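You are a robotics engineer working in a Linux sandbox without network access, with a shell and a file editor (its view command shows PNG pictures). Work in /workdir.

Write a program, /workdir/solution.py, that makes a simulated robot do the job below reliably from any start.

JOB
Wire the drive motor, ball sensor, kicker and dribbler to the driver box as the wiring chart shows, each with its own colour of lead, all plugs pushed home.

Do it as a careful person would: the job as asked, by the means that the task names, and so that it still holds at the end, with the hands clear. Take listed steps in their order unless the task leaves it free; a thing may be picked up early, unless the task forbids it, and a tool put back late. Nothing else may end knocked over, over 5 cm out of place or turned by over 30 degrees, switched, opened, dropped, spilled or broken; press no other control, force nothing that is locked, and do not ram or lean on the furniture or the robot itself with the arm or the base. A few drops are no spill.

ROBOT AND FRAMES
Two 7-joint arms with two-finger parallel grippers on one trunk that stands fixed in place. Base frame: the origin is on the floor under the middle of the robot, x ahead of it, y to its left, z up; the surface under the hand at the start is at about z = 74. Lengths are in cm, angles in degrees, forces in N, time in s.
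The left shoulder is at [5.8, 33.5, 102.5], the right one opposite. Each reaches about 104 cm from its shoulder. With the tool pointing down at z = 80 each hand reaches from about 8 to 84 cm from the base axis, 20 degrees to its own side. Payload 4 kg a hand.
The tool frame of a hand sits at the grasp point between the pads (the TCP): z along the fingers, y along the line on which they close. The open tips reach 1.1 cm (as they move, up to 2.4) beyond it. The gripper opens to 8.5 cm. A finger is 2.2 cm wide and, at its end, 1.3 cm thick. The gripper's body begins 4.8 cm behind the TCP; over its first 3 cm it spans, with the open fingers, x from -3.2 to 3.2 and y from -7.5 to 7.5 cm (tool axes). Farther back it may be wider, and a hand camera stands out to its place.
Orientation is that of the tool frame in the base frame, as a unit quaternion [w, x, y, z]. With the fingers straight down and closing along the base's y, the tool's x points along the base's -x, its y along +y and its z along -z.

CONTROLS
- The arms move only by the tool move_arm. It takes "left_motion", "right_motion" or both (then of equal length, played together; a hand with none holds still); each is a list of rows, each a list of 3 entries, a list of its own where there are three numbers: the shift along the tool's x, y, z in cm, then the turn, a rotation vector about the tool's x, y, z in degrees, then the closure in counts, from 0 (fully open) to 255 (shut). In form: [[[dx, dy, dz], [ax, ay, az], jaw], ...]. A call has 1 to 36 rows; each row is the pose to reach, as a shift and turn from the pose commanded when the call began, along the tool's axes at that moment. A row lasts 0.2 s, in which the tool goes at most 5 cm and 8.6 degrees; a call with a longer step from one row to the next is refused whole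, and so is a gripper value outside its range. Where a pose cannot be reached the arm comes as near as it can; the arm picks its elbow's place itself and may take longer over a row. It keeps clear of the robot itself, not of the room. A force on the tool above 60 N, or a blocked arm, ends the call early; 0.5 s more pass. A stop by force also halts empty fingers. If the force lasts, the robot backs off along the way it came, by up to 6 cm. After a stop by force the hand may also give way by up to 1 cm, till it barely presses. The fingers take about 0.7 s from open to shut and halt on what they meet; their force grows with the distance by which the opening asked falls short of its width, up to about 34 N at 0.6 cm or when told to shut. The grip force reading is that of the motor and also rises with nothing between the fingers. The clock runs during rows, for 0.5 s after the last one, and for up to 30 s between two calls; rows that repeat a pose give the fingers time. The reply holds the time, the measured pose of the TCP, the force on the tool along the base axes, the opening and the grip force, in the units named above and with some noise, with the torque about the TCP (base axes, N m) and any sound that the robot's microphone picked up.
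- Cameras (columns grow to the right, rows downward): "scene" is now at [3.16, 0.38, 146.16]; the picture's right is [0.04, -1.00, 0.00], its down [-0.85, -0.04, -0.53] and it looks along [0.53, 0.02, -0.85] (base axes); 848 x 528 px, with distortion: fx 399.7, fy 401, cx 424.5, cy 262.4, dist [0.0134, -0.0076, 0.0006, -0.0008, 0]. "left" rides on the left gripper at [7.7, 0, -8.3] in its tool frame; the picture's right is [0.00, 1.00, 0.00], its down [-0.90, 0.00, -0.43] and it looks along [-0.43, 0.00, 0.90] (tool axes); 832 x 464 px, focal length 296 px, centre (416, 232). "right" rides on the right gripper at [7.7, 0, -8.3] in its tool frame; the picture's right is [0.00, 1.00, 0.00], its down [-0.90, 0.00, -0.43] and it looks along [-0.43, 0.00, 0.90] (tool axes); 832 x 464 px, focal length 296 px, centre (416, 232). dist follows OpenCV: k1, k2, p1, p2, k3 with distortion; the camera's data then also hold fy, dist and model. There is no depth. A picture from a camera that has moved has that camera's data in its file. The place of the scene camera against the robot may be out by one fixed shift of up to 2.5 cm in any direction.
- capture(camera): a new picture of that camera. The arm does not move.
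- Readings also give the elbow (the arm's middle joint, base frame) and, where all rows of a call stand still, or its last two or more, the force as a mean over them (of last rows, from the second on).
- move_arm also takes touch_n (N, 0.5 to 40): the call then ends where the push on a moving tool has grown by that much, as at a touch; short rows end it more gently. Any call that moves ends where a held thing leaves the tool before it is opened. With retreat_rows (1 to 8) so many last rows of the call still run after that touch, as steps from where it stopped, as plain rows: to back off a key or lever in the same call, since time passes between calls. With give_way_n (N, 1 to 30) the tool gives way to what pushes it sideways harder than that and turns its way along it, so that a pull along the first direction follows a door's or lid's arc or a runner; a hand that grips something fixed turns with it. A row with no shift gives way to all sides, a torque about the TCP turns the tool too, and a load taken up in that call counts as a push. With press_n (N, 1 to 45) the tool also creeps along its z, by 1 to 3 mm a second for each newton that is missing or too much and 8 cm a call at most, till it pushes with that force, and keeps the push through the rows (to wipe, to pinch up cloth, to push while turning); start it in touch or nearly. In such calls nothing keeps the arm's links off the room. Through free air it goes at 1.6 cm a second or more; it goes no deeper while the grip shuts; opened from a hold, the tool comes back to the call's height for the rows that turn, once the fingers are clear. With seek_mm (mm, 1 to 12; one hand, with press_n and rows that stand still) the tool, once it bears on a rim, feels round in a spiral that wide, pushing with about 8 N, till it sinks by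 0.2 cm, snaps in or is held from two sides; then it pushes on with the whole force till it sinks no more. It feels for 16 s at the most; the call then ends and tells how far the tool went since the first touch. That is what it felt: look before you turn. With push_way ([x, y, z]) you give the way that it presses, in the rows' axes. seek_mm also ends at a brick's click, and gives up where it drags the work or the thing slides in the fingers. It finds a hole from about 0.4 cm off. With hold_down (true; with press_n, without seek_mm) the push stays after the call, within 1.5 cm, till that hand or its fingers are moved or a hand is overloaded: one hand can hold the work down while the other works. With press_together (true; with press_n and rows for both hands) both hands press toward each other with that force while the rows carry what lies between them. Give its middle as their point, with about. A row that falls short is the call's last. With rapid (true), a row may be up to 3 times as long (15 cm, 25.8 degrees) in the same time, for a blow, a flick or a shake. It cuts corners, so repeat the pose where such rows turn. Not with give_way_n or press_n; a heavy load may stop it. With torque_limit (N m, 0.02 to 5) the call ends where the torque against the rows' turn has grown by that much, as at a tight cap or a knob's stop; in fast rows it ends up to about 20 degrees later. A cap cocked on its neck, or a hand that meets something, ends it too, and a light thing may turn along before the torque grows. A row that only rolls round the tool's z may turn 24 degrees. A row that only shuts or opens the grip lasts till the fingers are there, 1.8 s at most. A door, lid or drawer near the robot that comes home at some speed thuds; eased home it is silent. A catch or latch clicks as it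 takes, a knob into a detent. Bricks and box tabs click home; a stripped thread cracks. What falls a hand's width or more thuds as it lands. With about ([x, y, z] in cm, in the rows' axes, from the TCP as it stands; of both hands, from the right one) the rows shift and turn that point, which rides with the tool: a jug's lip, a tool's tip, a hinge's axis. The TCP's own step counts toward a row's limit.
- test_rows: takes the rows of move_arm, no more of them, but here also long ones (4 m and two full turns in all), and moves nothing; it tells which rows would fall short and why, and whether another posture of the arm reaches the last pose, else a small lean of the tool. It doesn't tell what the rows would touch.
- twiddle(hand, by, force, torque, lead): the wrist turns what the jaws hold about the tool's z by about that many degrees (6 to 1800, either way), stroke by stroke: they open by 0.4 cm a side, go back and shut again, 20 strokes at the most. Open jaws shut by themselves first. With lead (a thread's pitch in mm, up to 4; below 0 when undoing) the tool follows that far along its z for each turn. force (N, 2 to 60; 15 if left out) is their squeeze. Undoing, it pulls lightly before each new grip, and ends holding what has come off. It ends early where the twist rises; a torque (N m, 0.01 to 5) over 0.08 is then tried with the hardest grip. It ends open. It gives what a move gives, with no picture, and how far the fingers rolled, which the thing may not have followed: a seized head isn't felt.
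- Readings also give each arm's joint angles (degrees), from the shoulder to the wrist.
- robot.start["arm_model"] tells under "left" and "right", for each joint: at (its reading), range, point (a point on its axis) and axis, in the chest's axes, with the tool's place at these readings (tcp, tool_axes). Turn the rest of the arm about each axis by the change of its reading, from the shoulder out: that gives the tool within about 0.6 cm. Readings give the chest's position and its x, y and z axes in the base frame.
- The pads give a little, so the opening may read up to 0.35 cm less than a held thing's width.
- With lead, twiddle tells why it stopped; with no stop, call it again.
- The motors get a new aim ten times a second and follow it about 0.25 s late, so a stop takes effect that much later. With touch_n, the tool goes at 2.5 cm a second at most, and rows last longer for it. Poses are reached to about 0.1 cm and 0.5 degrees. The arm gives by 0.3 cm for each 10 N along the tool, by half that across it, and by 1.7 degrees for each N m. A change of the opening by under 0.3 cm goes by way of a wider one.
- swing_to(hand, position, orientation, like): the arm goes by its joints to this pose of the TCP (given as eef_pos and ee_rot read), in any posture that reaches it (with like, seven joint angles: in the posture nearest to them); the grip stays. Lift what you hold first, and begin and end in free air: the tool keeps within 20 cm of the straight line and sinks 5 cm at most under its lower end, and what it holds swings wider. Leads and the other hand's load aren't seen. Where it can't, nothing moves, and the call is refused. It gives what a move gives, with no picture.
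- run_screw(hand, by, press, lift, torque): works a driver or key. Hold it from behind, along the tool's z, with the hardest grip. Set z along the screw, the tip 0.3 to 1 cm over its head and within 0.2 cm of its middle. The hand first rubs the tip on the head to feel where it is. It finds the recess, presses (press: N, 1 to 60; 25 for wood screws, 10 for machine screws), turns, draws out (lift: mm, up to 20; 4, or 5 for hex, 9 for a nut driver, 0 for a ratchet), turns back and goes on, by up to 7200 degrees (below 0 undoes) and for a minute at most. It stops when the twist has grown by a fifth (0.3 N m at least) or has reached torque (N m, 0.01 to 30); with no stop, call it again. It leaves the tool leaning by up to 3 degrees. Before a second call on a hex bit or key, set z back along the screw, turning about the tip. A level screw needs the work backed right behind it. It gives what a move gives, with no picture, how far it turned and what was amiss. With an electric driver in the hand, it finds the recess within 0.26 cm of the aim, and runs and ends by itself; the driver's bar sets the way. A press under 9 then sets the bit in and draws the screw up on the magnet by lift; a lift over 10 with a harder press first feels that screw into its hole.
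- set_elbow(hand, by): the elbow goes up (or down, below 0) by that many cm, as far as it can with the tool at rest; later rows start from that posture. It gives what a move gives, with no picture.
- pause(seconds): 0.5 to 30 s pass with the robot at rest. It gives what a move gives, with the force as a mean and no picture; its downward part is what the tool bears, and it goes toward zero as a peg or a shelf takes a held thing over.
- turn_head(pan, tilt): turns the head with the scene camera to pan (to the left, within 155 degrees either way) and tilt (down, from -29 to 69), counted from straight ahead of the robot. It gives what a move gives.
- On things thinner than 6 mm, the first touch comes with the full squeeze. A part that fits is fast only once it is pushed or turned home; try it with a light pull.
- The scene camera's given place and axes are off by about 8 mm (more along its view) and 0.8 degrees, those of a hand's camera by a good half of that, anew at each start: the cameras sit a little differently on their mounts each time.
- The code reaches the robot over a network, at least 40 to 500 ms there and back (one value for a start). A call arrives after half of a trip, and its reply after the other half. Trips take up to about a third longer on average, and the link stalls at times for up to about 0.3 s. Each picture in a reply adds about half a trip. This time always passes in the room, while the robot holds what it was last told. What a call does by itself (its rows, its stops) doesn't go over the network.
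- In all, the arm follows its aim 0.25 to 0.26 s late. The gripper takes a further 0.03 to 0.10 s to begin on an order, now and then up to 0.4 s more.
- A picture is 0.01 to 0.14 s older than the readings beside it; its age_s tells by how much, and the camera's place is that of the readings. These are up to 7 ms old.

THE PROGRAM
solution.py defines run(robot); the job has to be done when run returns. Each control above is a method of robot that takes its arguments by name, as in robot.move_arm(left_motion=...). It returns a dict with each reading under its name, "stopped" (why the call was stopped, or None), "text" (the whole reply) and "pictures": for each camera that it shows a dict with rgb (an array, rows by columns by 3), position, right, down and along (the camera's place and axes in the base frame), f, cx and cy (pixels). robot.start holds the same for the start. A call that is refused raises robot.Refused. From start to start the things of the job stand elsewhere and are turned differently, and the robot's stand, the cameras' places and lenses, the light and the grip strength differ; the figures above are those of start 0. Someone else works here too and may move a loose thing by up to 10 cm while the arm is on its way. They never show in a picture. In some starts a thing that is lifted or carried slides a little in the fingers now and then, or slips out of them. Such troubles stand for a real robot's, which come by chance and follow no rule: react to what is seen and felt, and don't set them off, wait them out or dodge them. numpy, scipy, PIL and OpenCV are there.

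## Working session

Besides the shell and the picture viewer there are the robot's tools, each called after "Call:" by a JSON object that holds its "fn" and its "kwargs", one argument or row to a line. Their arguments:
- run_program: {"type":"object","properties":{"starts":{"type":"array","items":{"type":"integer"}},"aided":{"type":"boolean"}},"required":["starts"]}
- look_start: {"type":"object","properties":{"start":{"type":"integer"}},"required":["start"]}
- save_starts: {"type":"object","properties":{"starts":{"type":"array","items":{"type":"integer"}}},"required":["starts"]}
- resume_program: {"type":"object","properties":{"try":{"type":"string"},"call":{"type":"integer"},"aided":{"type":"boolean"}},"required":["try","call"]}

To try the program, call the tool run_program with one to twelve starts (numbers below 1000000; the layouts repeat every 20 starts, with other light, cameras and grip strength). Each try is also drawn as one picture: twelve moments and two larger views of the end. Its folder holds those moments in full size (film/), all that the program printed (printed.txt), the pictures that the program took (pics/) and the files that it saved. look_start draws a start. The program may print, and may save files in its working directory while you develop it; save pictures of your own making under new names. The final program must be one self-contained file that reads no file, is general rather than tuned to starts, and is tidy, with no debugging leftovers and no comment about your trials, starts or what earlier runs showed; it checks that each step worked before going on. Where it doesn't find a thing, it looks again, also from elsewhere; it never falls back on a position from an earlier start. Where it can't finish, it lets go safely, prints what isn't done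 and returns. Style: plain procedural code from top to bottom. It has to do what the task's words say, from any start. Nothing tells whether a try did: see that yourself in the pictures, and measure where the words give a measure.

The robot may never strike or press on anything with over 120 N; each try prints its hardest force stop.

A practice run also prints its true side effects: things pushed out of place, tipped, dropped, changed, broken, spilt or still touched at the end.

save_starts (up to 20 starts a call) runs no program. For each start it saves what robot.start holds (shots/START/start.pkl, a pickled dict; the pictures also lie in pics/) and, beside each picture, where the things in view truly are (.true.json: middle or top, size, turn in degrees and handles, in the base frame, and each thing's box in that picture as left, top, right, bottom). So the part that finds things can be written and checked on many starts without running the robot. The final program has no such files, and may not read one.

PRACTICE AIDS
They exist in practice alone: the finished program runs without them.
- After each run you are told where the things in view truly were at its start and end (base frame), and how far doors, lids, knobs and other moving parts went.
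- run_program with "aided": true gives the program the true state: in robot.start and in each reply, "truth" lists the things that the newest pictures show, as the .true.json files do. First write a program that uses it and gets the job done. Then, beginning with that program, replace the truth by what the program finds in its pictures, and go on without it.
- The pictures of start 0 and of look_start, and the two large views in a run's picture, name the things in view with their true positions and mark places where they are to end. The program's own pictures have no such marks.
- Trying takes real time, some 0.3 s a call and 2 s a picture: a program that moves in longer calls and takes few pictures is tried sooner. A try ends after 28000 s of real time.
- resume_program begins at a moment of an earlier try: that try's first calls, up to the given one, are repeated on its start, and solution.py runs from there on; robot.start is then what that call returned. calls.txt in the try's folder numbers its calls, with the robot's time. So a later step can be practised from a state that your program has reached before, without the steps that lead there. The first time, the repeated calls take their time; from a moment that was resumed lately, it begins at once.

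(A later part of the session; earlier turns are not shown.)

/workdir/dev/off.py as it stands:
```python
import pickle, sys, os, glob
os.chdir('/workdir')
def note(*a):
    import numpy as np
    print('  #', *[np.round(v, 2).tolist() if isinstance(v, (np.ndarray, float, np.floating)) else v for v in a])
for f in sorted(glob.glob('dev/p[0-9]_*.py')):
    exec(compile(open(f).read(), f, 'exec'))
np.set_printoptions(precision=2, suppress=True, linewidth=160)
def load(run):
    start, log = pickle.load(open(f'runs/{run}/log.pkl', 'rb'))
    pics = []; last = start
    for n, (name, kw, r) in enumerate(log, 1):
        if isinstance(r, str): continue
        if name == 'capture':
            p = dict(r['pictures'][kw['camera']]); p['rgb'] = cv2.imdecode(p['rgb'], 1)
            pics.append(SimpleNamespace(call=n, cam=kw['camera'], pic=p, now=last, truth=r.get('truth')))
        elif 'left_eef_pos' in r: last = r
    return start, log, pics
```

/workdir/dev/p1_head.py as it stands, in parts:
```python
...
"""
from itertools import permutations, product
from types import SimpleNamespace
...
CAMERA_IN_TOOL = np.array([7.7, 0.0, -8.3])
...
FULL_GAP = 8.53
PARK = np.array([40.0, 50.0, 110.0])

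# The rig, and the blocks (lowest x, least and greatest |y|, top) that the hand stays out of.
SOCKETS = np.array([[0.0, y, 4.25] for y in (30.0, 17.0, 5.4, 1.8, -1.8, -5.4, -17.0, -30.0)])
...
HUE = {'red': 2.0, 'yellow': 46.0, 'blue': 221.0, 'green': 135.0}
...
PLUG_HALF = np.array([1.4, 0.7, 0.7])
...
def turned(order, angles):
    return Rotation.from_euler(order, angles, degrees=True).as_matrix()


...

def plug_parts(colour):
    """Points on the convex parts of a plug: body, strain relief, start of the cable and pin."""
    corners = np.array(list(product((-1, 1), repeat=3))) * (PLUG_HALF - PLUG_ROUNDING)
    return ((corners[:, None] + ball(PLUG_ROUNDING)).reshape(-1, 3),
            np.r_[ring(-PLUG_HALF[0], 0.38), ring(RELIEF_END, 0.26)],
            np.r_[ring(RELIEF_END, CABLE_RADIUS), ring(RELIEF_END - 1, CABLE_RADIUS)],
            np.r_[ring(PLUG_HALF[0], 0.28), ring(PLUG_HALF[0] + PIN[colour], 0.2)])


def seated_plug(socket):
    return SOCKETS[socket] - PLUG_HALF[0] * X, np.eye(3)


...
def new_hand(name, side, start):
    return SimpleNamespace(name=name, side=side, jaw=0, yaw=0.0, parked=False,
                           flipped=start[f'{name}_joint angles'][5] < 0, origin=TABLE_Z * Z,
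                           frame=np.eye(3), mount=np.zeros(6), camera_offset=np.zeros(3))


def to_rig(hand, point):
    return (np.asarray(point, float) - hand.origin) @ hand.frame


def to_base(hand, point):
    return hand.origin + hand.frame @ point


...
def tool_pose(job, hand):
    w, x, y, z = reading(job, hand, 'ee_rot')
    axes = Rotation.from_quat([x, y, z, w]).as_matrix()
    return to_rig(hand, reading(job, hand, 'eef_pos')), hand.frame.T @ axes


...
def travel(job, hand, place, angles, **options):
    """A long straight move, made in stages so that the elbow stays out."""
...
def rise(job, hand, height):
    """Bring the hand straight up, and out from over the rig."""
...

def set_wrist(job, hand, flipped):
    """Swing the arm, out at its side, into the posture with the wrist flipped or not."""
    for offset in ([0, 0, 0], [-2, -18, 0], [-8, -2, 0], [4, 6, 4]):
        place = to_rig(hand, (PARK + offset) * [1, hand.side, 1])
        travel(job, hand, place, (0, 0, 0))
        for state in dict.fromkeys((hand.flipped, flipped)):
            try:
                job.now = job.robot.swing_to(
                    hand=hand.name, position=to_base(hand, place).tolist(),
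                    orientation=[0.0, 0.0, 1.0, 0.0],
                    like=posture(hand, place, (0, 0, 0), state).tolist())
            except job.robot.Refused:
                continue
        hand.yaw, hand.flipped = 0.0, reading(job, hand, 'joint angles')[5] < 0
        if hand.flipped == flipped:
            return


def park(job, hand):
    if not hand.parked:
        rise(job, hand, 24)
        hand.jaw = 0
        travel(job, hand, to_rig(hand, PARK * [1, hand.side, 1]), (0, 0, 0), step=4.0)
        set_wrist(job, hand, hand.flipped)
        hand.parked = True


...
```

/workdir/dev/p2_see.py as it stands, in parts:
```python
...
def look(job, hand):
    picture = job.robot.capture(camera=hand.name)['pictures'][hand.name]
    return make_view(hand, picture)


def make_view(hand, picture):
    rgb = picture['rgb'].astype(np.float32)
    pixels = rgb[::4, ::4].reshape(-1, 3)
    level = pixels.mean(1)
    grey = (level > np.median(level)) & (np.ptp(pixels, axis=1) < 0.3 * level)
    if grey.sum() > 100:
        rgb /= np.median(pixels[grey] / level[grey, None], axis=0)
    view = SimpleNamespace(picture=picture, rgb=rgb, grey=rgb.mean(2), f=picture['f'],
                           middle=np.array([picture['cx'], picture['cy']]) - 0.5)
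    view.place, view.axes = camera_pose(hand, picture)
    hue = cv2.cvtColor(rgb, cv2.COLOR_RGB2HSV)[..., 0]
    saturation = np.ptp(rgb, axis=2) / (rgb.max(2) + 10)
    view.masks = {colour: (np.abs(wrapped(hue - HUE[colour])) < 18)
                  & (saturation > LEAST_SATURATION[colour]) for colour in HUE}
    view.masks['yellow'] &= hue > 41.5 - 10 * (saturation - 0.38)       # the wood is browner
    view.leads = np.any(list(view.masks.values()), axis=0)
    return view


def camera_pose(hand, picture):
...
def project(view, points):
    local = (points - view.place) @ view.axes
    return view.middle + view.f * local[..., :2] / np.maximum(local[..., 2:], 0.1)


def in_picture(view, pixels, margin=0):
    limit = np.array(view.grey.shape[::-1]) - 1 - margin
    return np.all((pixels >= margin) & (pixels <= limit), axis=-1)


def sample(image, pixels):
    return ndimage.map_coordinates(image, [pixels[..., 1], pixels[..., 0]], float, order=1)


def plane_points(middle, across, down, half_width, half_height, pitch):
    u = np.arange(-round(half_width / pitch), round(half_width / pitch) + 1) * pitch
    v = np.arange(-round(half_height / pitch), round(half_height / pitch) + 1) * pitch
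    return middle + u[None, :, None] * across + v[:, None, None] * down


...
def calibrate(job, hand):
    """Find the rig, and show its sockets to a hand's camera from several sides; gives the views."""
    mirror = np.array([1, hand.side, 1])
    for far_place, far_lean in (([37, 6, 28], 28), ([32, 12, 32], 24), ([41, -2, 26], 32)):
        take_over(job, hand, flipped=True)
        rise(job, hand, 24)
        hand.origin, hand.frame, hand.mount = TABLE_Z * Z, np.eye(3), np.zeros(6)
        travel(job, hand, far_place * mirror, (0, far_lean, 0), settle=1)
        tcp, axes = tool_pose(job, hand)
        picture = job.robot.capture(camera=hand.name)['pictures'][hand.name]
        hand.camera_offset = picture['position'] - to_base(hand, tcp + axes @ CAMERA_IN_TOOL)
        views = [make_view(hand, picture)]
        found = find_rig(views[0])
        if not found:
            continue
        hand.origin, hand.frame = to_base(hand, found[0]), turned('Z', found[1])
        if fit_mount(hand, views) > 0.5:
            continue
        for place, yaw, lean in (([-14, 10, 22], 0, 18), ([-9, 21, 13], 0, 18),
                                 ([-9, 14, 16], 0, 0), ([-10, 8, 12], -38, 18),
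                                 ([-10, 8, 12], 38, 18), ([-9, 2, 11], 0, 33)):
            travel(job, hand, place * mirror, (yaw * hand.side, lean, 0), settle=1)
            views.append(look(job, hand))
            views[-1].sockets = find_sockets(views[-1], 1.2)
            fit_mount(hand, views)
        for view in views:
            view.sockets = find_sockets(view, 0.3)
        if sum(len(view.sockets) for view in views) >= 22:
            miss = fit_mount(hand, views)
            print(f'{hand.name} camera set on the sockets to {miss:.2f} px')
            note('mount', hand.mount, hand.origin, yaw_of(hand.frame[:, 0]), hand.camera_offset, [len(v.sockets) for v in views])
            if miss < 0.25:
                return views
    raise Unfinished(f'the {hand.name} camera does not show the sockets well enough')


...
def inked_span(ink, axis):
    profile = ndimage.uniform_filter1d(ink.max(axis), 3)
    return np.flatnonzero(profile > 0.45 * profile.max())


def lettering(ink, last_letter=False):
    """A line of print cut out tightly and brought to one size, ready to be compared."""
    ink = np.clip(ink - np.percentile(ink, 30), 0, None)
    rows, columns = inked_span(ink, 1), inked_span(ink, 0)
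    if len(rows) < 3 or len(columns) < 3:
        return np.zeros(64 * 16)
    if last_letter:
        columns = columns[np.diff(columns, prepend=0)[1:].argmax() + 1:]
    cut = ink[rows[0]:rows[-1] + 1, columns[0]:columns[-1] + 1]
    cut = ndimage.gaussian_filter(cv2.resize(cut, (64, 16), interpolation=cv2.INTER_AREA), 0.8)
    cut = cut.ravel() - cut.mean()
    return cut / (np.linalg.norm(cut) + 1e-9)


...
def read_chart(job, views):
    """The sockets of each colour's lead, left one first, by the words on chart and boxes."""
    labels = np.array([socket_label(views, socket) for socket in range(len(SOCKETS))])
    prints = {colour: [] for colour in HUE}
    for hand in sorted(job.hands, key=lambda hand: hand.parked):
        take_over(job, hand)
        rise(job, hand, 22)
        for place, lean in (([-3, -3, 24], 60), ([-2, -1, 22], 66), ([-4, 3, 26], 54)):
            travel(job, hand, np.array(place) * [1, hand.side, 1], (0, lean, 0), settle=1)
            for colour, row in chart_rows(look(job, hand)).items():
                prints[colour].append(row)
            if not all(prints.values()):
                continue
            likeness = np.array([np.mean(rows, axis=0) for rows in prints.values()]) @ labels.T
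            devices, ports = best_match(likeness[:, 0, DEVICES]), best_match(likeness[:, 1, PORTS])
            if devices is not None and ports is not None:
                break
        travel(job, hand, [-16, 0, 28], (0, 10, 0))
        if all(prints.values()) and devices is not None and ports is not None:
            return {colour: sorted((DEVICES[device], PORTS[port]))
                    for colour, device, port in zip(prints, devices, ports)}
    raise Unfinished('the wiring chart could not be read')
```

View /workdir/v/b.png

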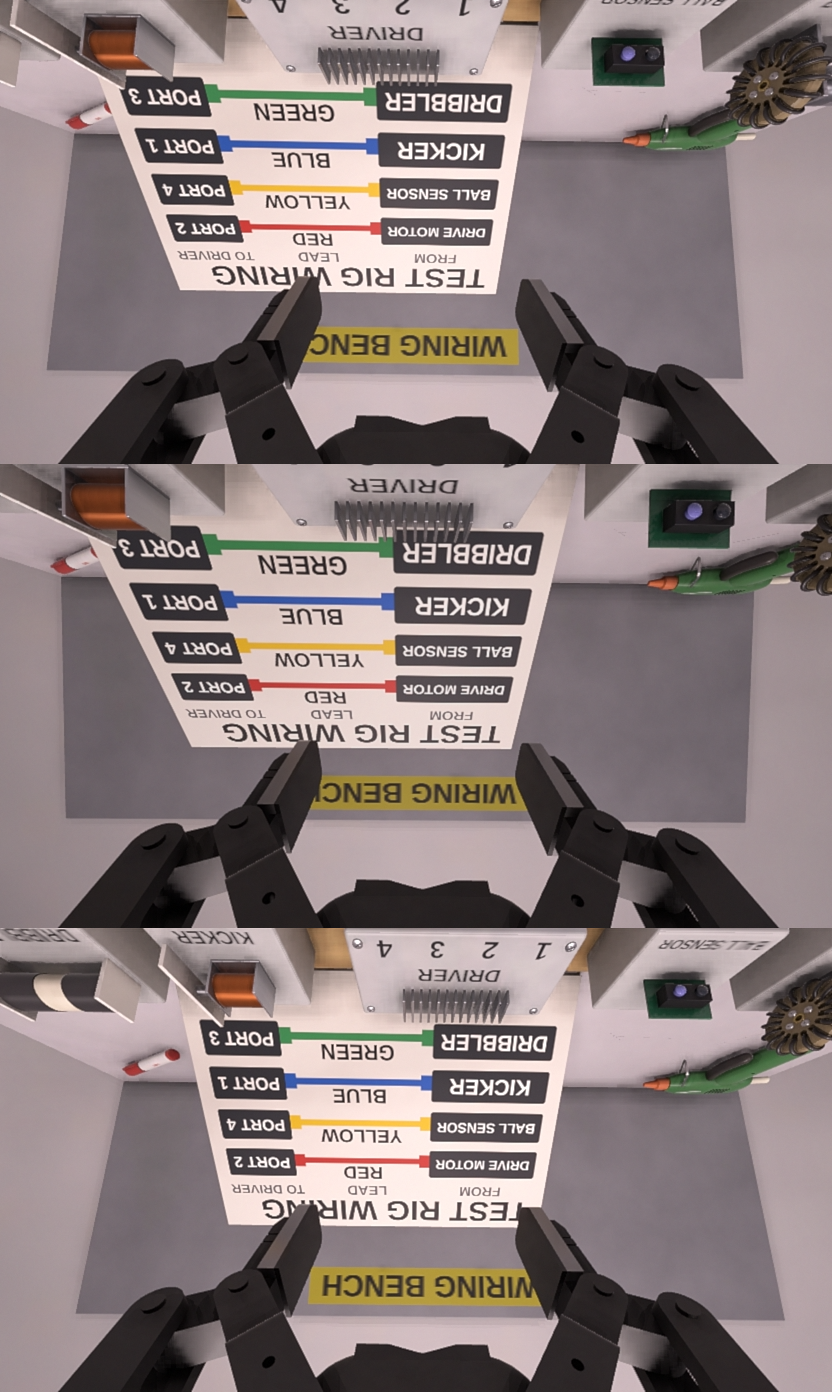

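View /workdir/v/a.png

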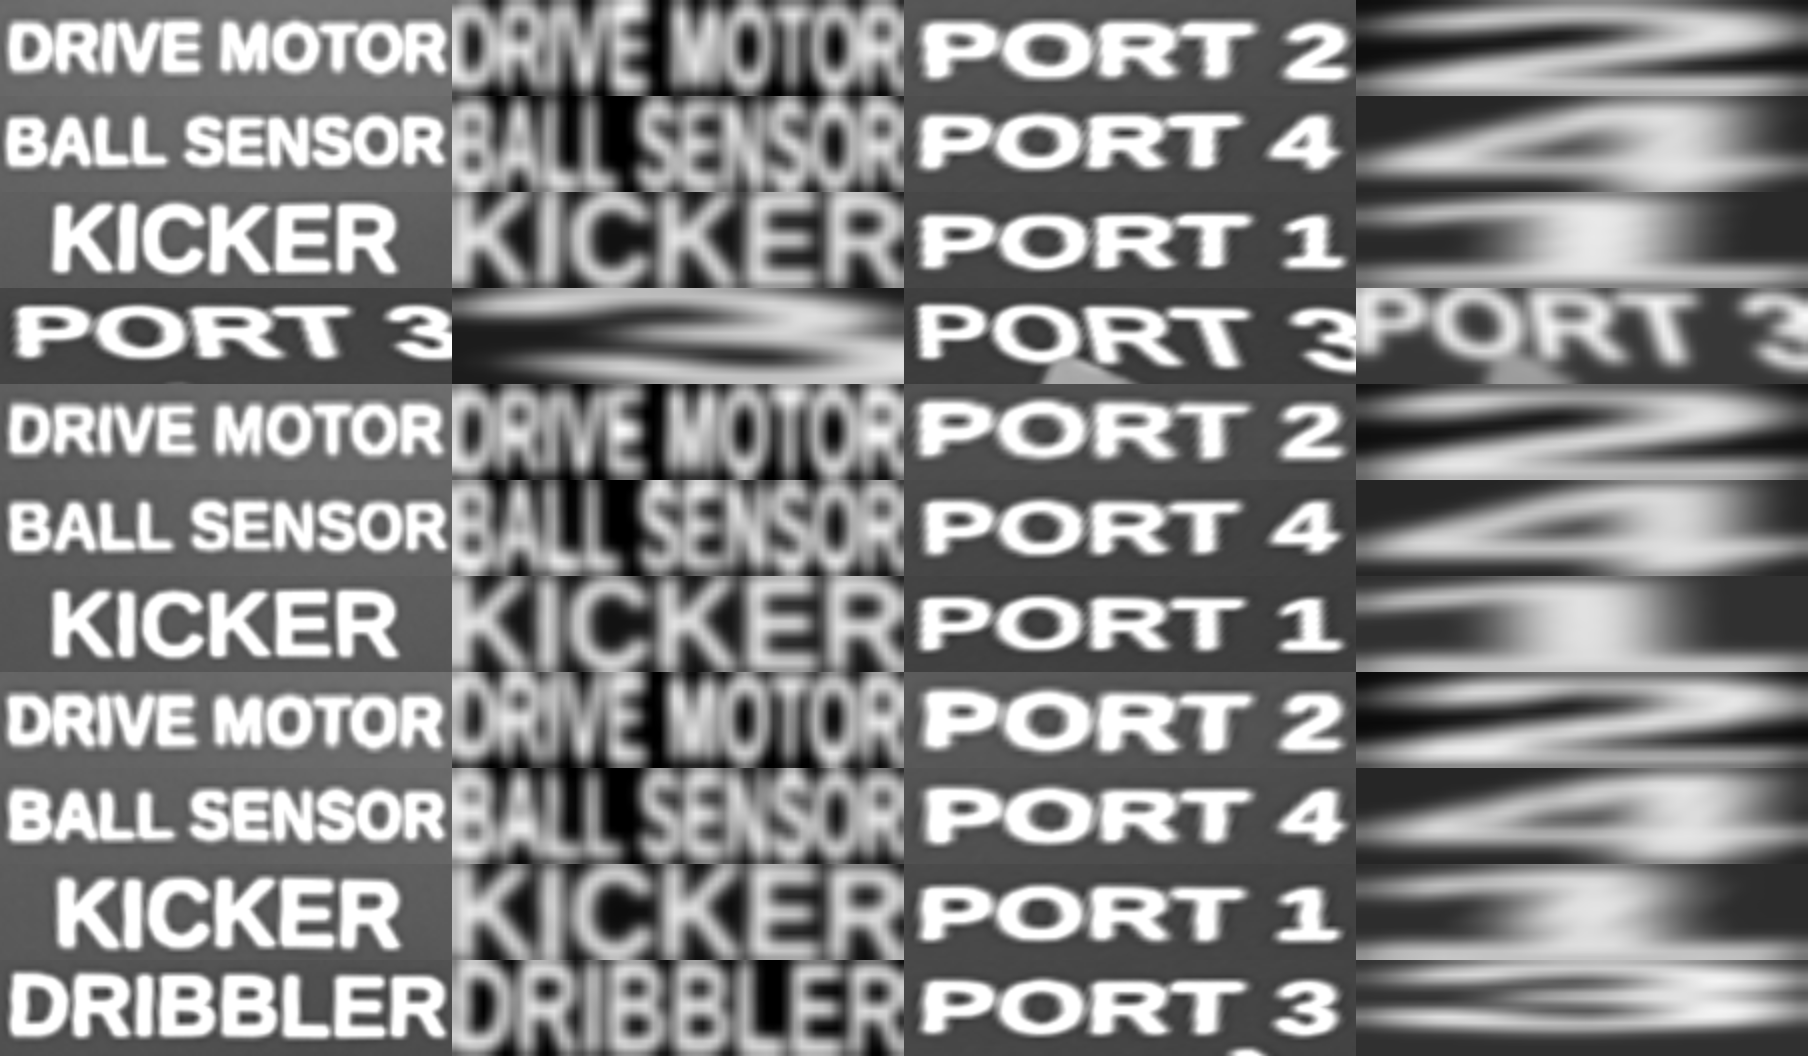

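```bash
cd /workdir && python3 - <<'EOF'
s=open('dev/p2_see.py').read()
s=s.replace('''    picture = job.robot.capture(camera=hand.name)['pictures'][hand.name]
    return make_view(hand, picture)
''','''    view = make_view(hand, job.robot.capture(camera=hand.name)['pictures'][hand.name])
    tcp, axes = tool_pose(job, hand)
    view.from_tcp, view.tool_axes = view.picture['position'] - to_base(hand, tcp), hand.frame @ axes
    return view
''')
s=s.replace('''        tcp, axes = tool_pose(job, hand)
        picture = job.robot.capture(camera=hand.name)['pictures'][hand.name]
        hand.camera_offset = picture['position'] - to_base(hand, tcp + axes @ CAMERA_IN_TOOL)
        views = [make_view(hand, picture)]
''','''        views = [look(job, hand)]
''')
s=s.replace('''        if sum(len(view.sockets) for view in views) >= 22:
''','''        if sum(len(view.sockets) for view in views) >= 22:
            terms = np.vstack([np.c_[np.eye(3), view.tool_axes] for view in views])
            seen = np.concatenate([view.from_tcp for view in views])
            hand.camera_offset = np.linalg.lstsq(terms, seen, rcond=None)[0][:3]
''')
s=s.replace('''    rows, columns = inked_span(ink, 1), inked_span(ink, 0)
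    if len(rows) < 3 or len(columns) < 3:
        return np.zeros(64 * 16)
    if last_letter:
        columns = columns[np.diff(columns, prepend=0)[1:].argmax() + 1:]
    cut = ink[rows[0]:rows[-1] + 1, columns[0]:columns[-1] + 1]
''','''    columns = inked_span(ink, 0)
    if len(columns) < 3:
        return np.zeros(64 * 16)
    if last_letter:
        columns = columns[np.diff(columns).argmax() + 1:]
    cut = ink[:, columns[0]:columns[-1] + 1]
    rows = inked_span(cut, 1)
    cut = cut[rows[0]:rows[-1] + 1]
''')
s=s.replace("(([-3, -3, 24], 60), ([-2, -1, 22], 66), ([-4, 3, 26], 54))","(([-3, 0, 28], 52), ([-1, -2, 31], 46), ([-4, 3, 25], 58))")
s=s.replace("rise(job, hand, 22)","rise(job, hand, 26)")
s=s.replace('''    view.leads = np.any(list(view.masks.values()), axis=0)
''','''    view.leads = np.any(list(view.masks.values()), axis=0)
    view.tints = {colour: rgb @ np.cos(np.radians(HUE[colour] - np.float32([0, 120, 240])))
                  for colour in HUE}
''')
open('dev/p2_see.py','w').write(s)
s=open('dev/p1_head.py').read()
s=s.replace("for offset in ([0, 0, 0], [-2, -18, 0], [-8, -2, 0], [4, 6, 4]):\n        place = to_rig(hand, (PARK + offset) * [1, hand.side, 1])",
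"for place in places:\n        place = to_rig(hand, np.array(place) * [1, hand.side, 1])")
s=s.replace('def set_wrist(job, hand, flipped):','def set_wrist(job, hand, flipped, places):')
s=s.replace('''        travel(job, hand, place, (0, 0, 0))
        for state''','''        travel(job, hand, place, (0, 0, 0), step=4.0)
        for state''')
s=s.replace('''        travel(job, hand, to_rig(hand, PARK * [1, hand.side, 1]), (0, 0, 0), step=4.0)
        set_wrist(job, hand, hand.flipped)
''','''        set_wrist(job, hand, hand.flipped, [PARK])
''')
s=s.replace("        set_wrist(job, hand, flipped)\n","        set_wrist(job, hand, flipped, FLIPPING_PLACES)\n")
s=s.replace("PARK = np.array([40.0, 50.0, 110.0])\n","PARK = (40, 50, 110)\nFLIPPING_PLACES = ((38, 32, 110), (34, 44, 110), (42, 24, 112), PARK)\n")
s=s.replace('''def seated_plug(socket):
    return SOCKETS[socket] - PLUG_HALF[0] * X, np.eye(3)
''','''def new_plug(colour, centre, axes):
    return SimpleNamespace(colour=colour, centre=centre, axes=axes, quality=0.0)


def seated_plug(colour, socket):
    return new_plug(colour, SOCKETS[socket] - PLUG_HALF[0] * X, np.eye(3))


def on_plug(plug, points):
    return plug.centre + points @ plug.axes.T
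''')
s=s.replace("def plug_parts(colour):","@lru_cache\ndef plug_parts(colour):").replace("from itertools","from functools import lru_cache\nfrom itertools")
open('dev/p1_head.py','w').write(s)
EOF
cat > dev/p3_plugs.py <<'EOF'


# ---------------------------------------------------------------- finding plugs

def outline(view, plug):
    """Points of the plug, in its frame, that make up its coloured outline, with their normals."""
    parts = plug_parts(plug.colour)
    hulls = [ConvexHull(project(view, on_plug(plug, part))) for part in parts]
    points, normals = [], []
    for part, hull, count in zip(parts, hulls, (56, 24)):
        corners = np.r_[hull.vertices, hull.vertices[0]]
        sides = np.diff(hull.points[corners], axis=0)
        run = np.r_[0, np.cumsum(np.linalg.norm(sides, axis=1))]
        along = np.linspace(0, run[-1], count, endpoint=False)
        rim = np.array([np.interp(along, run, values) for values in part[corners].T]).T
        side = sides[np.searchsorted(run, along, 'right') - 1]
        pixels = project(view, on_plug(plug, rim))
        free = np.all([(pixels @ other.equations[:, :2].T + other.equations[:, 2]).max(1) > 1.0
                       for other in hulls if other is not hull], axis=0)
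        points.append(rim[free])
        normals.append((side[:, ::-1] * [1, -1] / np.linalg.norm(side, axis=1)[:, None])[free])
    return np.vstack(points), np.vstack(normals)


def find_edges(view, colour, pixels, normals, reach):
    """Where the colour ends along each normal, and whether it does so within reach."""
    steps = np.arange(-reach - 1.5, reach + 1.6, 0.5)
    inside = sample(view.masks[colour], pixels[:, None] + steps[:, None] * normals[:, None])
    best = (np.cumsum(inside - 0.5, axis=1) - 0.1 * np.abs(steps)).argmax(1)
    edges = pixels + steps[best, None] * normals
    steps_across = np.arange(-2.0, 2.6, 0.5)
    tint = sample(view.tints[colour], edges[:, None] + steps_across[:, None] * normals[:, None])
    inner, outer = tint[:, :2].mean(1), tint[:, -1]
    share = np.clip((tint - outer[:, None]) / np.maximum(inner - outer, 1)[:, None], 0, 1)
    edges += (0.5 * share.sum(1) - 2.25)[:, None] * normals
    covered = sample(view.leads & ~view.masks[colour], edges + 2.5 * normals) > 0.5
    return edges, (best > 1) & (best < len(steps) - 3) & ~covered & in_picture(view, edges, 3)


def fit_plug(views, guess, doubt, reaches):
    """Move a plug from a guess till its outline lies on its colour's edges in all views.

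    doubt is how far the guess may be out, along and about the plug's axes; reaches are the
    lengths within which edges are sought, round by round.
    """
    def placed(values):
        return new_plug(guess.colour, on_plug(guess, values[:3]),
                        guess.axes @ turned('XYZ', values[3:6]))

    def misses(values):
        plug = placed(values)
        return np.concatenate([((project(view, on_plug(plug, points)) - edges) * normals).sum(1)
                               for view, points, normals, edges in seen]) + values[6]

    def costs(values):
        return np.r_[weights * misses(values), values / np.r_[doubt, 0.4]]

    values = np.zeros(7)
    for reach in reaches:
        plug, seen, count = placed(values), [], 0
        for view in views:
            points, normals = outline(view, plug)
            scale = view.f / np.linalg.norm(plug.centre - view.place)
            edges, found = find_edges(view, plug.colour, project(view, on_plug(plug, points)),
                                      normals, reach * scale)
            seen.append((view, points[found], normals[found], edges[found]))
            count += len(points)
        for _ in range(2):
            weights = 0.7 / np.hypot(1, misses(values) / max(0.3 * reach * scale, 0.7))
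            values = least_squares(costs, values, method='lm', max_nfev=30).x
    plug = placed(values)
    plug.quality = (np.abs(misses(values)) < max(0.07 * scale, 0.7)).sum() / count
    return plug


def plug_at(view, colour, centre):
    """The plug that lies on the table about here, whichever way it points."""
    def promise(plug):
        points, normals = outline(view, plug)
        pixels, margin = project(view, on_plug(plug, points)), 0.25 * scale * normals
        tail = project(view, on_plug(plug, np.outer(np.linspace(-1.8, -3.2, 6), X)))
        mask = view.masks[colour]
        return (np.mean(sample(mask, pixels - margin) - sample(mask, pixels + margin))
                + 0.5 * sample(mask, tail).mean())

    scale = view.f / np.linalg.norm(centre - view.place)
    guesses = [new_plug(colour, centre, turned('Z', yaw)) for yaw in range(0, 360, 15)]
    scores = np.array([promise(guess) for guess in guesses])
    peaks = np.flatnonzero(scores == ndimage.maximum_filter1d(scores, 5, mode='wrap'))
    plugs = [fit_plug([view], guesses[peak], (1, 1, 0.02, 3, 3, 20), (0.6, 0.35, 0.2))
             for peak in peaks[np.argsort(-scores[peaks])[:2]]]
    return max(plugs, key=lambda plug: plug.quality + promise(plug))


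def loose_plugs(view, colour, middle, half_depth, half_width):
    """The plugs of one colour that lie on this part of the table, the clearest first."""
    grid = plane_points(np.r_[middle[:2], PLUG_HALF[2]], Y, X, half_width, half_depth, 0.1)
    pixels = project(view, grid)
    own = (sample(view.masks[colour], pixels) > 0.5) & (grid[..., 0] < 0.3)
    if own.sum() < 100:
        return []
    crossing = (sample(view.leads, pixels) > 0.2) & ~own
    bridged = ndimage.distance_transform_edt(ndimage.distance_transform_edt(~own) < 5) > 4
    blobs, count = ndimage.label(ndimage.distance_transform_edt(own | crossing & bridged) > 5)
    plugs = []
    for number in range(1, count + 1):
        if 12 < (blobs == number).sum() < 900:
            plugs.append(plug_at(view, colour, grid[blobs == number].mean(0)))
    kept = []
    for plug in sorted(plugs, key=lambda plug: -plug.quality):
        if plug.quality > 0.4 and all(np.linalg.norm(plug.centre - k.centre) > 1.3 for k in kept):
            kept.append(plug)
    return kept
EOF
cat >> dev/off.py <<'EOF'
def calibrated(run):
    """hands as the run had them, from its printed mounts"""
    import re
    start, log, pics = load(run)
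    hands = {}; name = None
    for l in open(f'runs/{run}/printed.txt'):
        if 'camera set on' in l: name = l.split()[0]
        if '# mount' in l:
            v = [float(x) for x in re.findall(r'-?\d+\.?\d*', l)]
            h = new_hand(name, 1 if name == 'left' else -1, start)
            h.mount, h.origin, h.frame, h.camera_offset = np.array(v[:6]), np.array(v[6:9]), turned('Z', v[9]), np.array(v[10:13])
            hands[name] = h
    return hands, log, pics
def draw(view, plugs, k=2):
    im = cv2.resize(view.picture['rgb'][..., ::-1], None, fx=k, fy=k, interpolation=cv2.INTER_CUBIC)
    for p in plugs:
        pts, n = outline(view, p)
        for q in project(view, on_plug(p, pts)): cv2.circle(im, tuple(np.round((q + .5) * k * 16 - 8).astype(int)), 14, (255, 0, 255), -1, cv2.LINE_AA, 4)
    return im
def desc(p):
    return '%s %s ypr %s q %.2f' % (p.colour, p.centre, Rotation.from_matrix(p.axes).as_euler('ZYX', degrees=True).round(1), p.quality)
EOF
cat > /tmp/t6.py <<'EOF'
exec(open('/workdir/dev/off.py').read())
import time
ims=[]
for run in ('008_start3','008_start13','008_start9','008_start17'):
    hands,log,pics=calibrated(run)
    p=pics[-1]; h=hands[p.cam]; t=time.time(); v=make_view(h,p.pic)
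    plugs=[q for c in HUE for q in loose_plugs(v,c,np.array([-20,0,0]),21,48)]
    print(run,time.time()-t)
    for q in plugs: print('  ',desc(q),to_base(h,q.centre))
    ims.append(draw(v,plugs)[:600,200:1500])
cv2.imwrite('v/a.png',np.vstack([np.hstack(ims[:2]),np.hstack(ims[2:])]))
EOF
python3 /tmp/t6.py
```

```text
008_start3 1.830766201019287
   red [-22.92   3.08   0.7 ] ypr [-81.5   0.1   0.5] q 0.94 [41.11 -6.94 74.73]
   red [-18.02   4.28   0.7 ] ypr [-75.1  -0.1   1. ] q 0.92 [46.01 -5.73 74.73]
   yellow [-8.49 -6.75  0.7 ] ypr [107.4  -0.   -0.7] q 0.96 [ 55.54 -16.76  74.73]
   yellow [-3.5  -5.23  0.7 ] ypr [107.5   0.1  -0.4] q 0.90 [ 60.53 -15.24  74.73]
   blue [-6.22  7.75  0.7 ] ypr [-61.4  -0.1   0.8] q 0.89 [57.81 -2.26 74.73]
   blue [-10.85   5.44   0.7 ] ypr [-65.5   0.    0.9] q 0.89 [53.18 -4.57 74.73]
   green [-22.52  -7.18   0.7 ] ypr [92.5 -0.  -1.5] q 0.92 [ 41.51 -17.2   74.73]
   green [-17.32  -6.97   0.7 ] ypr [93.   0.  -1.4] q 0.90 [ 46.71 -16.98  74.73]
008_start13 1.7030596733093262
   red [-21.65  12.26   0.7 ] ypr [-82.4  -0.    0.4] q 1.00 [27.33 17.31 74.79]
   red [-26.83  11.68   0.7 ] ypr [-82.9  -0.1   0. ] q 0.92 [22.15 16.73 74.79]
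   yellow [ -6.27 -16.52   0.7 ] ypr [110.4  -0.   -0.6] q 1.00 [ 42.72 -11.46  74.79]
   yellow [ -1.39 -14.68   0.7 ] ypr [111.7  -0.   -0.4] q 0.94 [47.61 -9.63 74.79]
   blue [-11.25  -0.98   0.7 ] ypr [-64.2   0.1   0.8] q 1.00 [37.74  4.08 74.79]
   blue [-6.54  1.19  0.7 ] ypr [-64.4   0.2   0.6] q 1.00 [42.45  6.25 74.79]
   green [-15.62   1.6    0.7 ] ypr [80.2  0.1 -0.9] q 0.96 [33.37  6.65 74.79]
   green [-20.78   2.37   0.7 ] ypr [80.7 -0.1 -0.7] q 0.94 [28.21  7.42 74.79]
008_start9 1.6862554550170898
   red [-21.65   2.63   0.7 ] ypr [-77.    0.1   0.7] q 0.96 [32.29  7.67 74.71]
   red [-26.74   1.53   0.7 ] ypr [-77.5   0.2   0.3] q 0.94 [27.2   6.58 74.71]
   yellow [-11.35  -8.64   0.7 ] ypr [117.2  -0.   -0.9] q 1.00 [42.59 -3.59 74.71]
   yellow [-6.7  -6.27  0.7 ] ypr [117.1  -0.   -0.8] q 0.92 [47.24 -1.22 74.71]
   blue [-1.77 16.31  0.7 ] ypr [-119.2   -0.3    0.1] q 0.98 [52.16 21.37 74.71]
   blue [-6.38 18.75  0.7 ] ypr [-118.2   -0.4    0.2] q 0.95 [47.55 23.81 74.71]
   green [-12.3  -17.73   0.7 ] ypr [94.9 -0.1 -1.1] q 0.98 [ 41.65 -12.68  74.71]
   green [ -7.11 -17.22   0.7 ] ypr [95.2 -0.1 -0.8] q 0.90 [ 46.84 -12.17  74.71]
008_start17 1.6842925548553467
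   red [-23.57   8.37   0.7 ] ypr [-125.5    0.    -0.5] q 0.90 [30.05  8.39 75.07]
   red [-19.3    5.38   0.7 ] ypr [-125.1    0.    -0.1] q 0.88 [34.31  5.41 75.07]
   yellow [ -9.32 -15.56   0.7 ] ypr [103.8  -0.1  -0.7] q 0.98 [ 44.3  -15.53  75.07]
   yellow [ -4.26 -14.26   0.7 ] ypr [104.2  -0.1  -0.6] q 0.96 [ 49.36 -14.23  75.07]
   blue [-1.24 15.47  0.7 ] ypr [-71.3  -0.3   0.2] q 0.96 [52.38 15.5  75.07]
   blue [-4.83 12.06  0.7 ] ypr [-72.5  -0.2   0.5] q 0.90 [48.78 12.09 75.07]
   green [-18.26  -6.89   0.7 ] ypr [107.   -0.   -1.2] q 0.96 [35.36 -6.86 75.07]
   green [-23.22  -8.48   0.7 ] ypr [107.    0.   -1.2] q 0.94 [30.4  -8.45 75.07]
```

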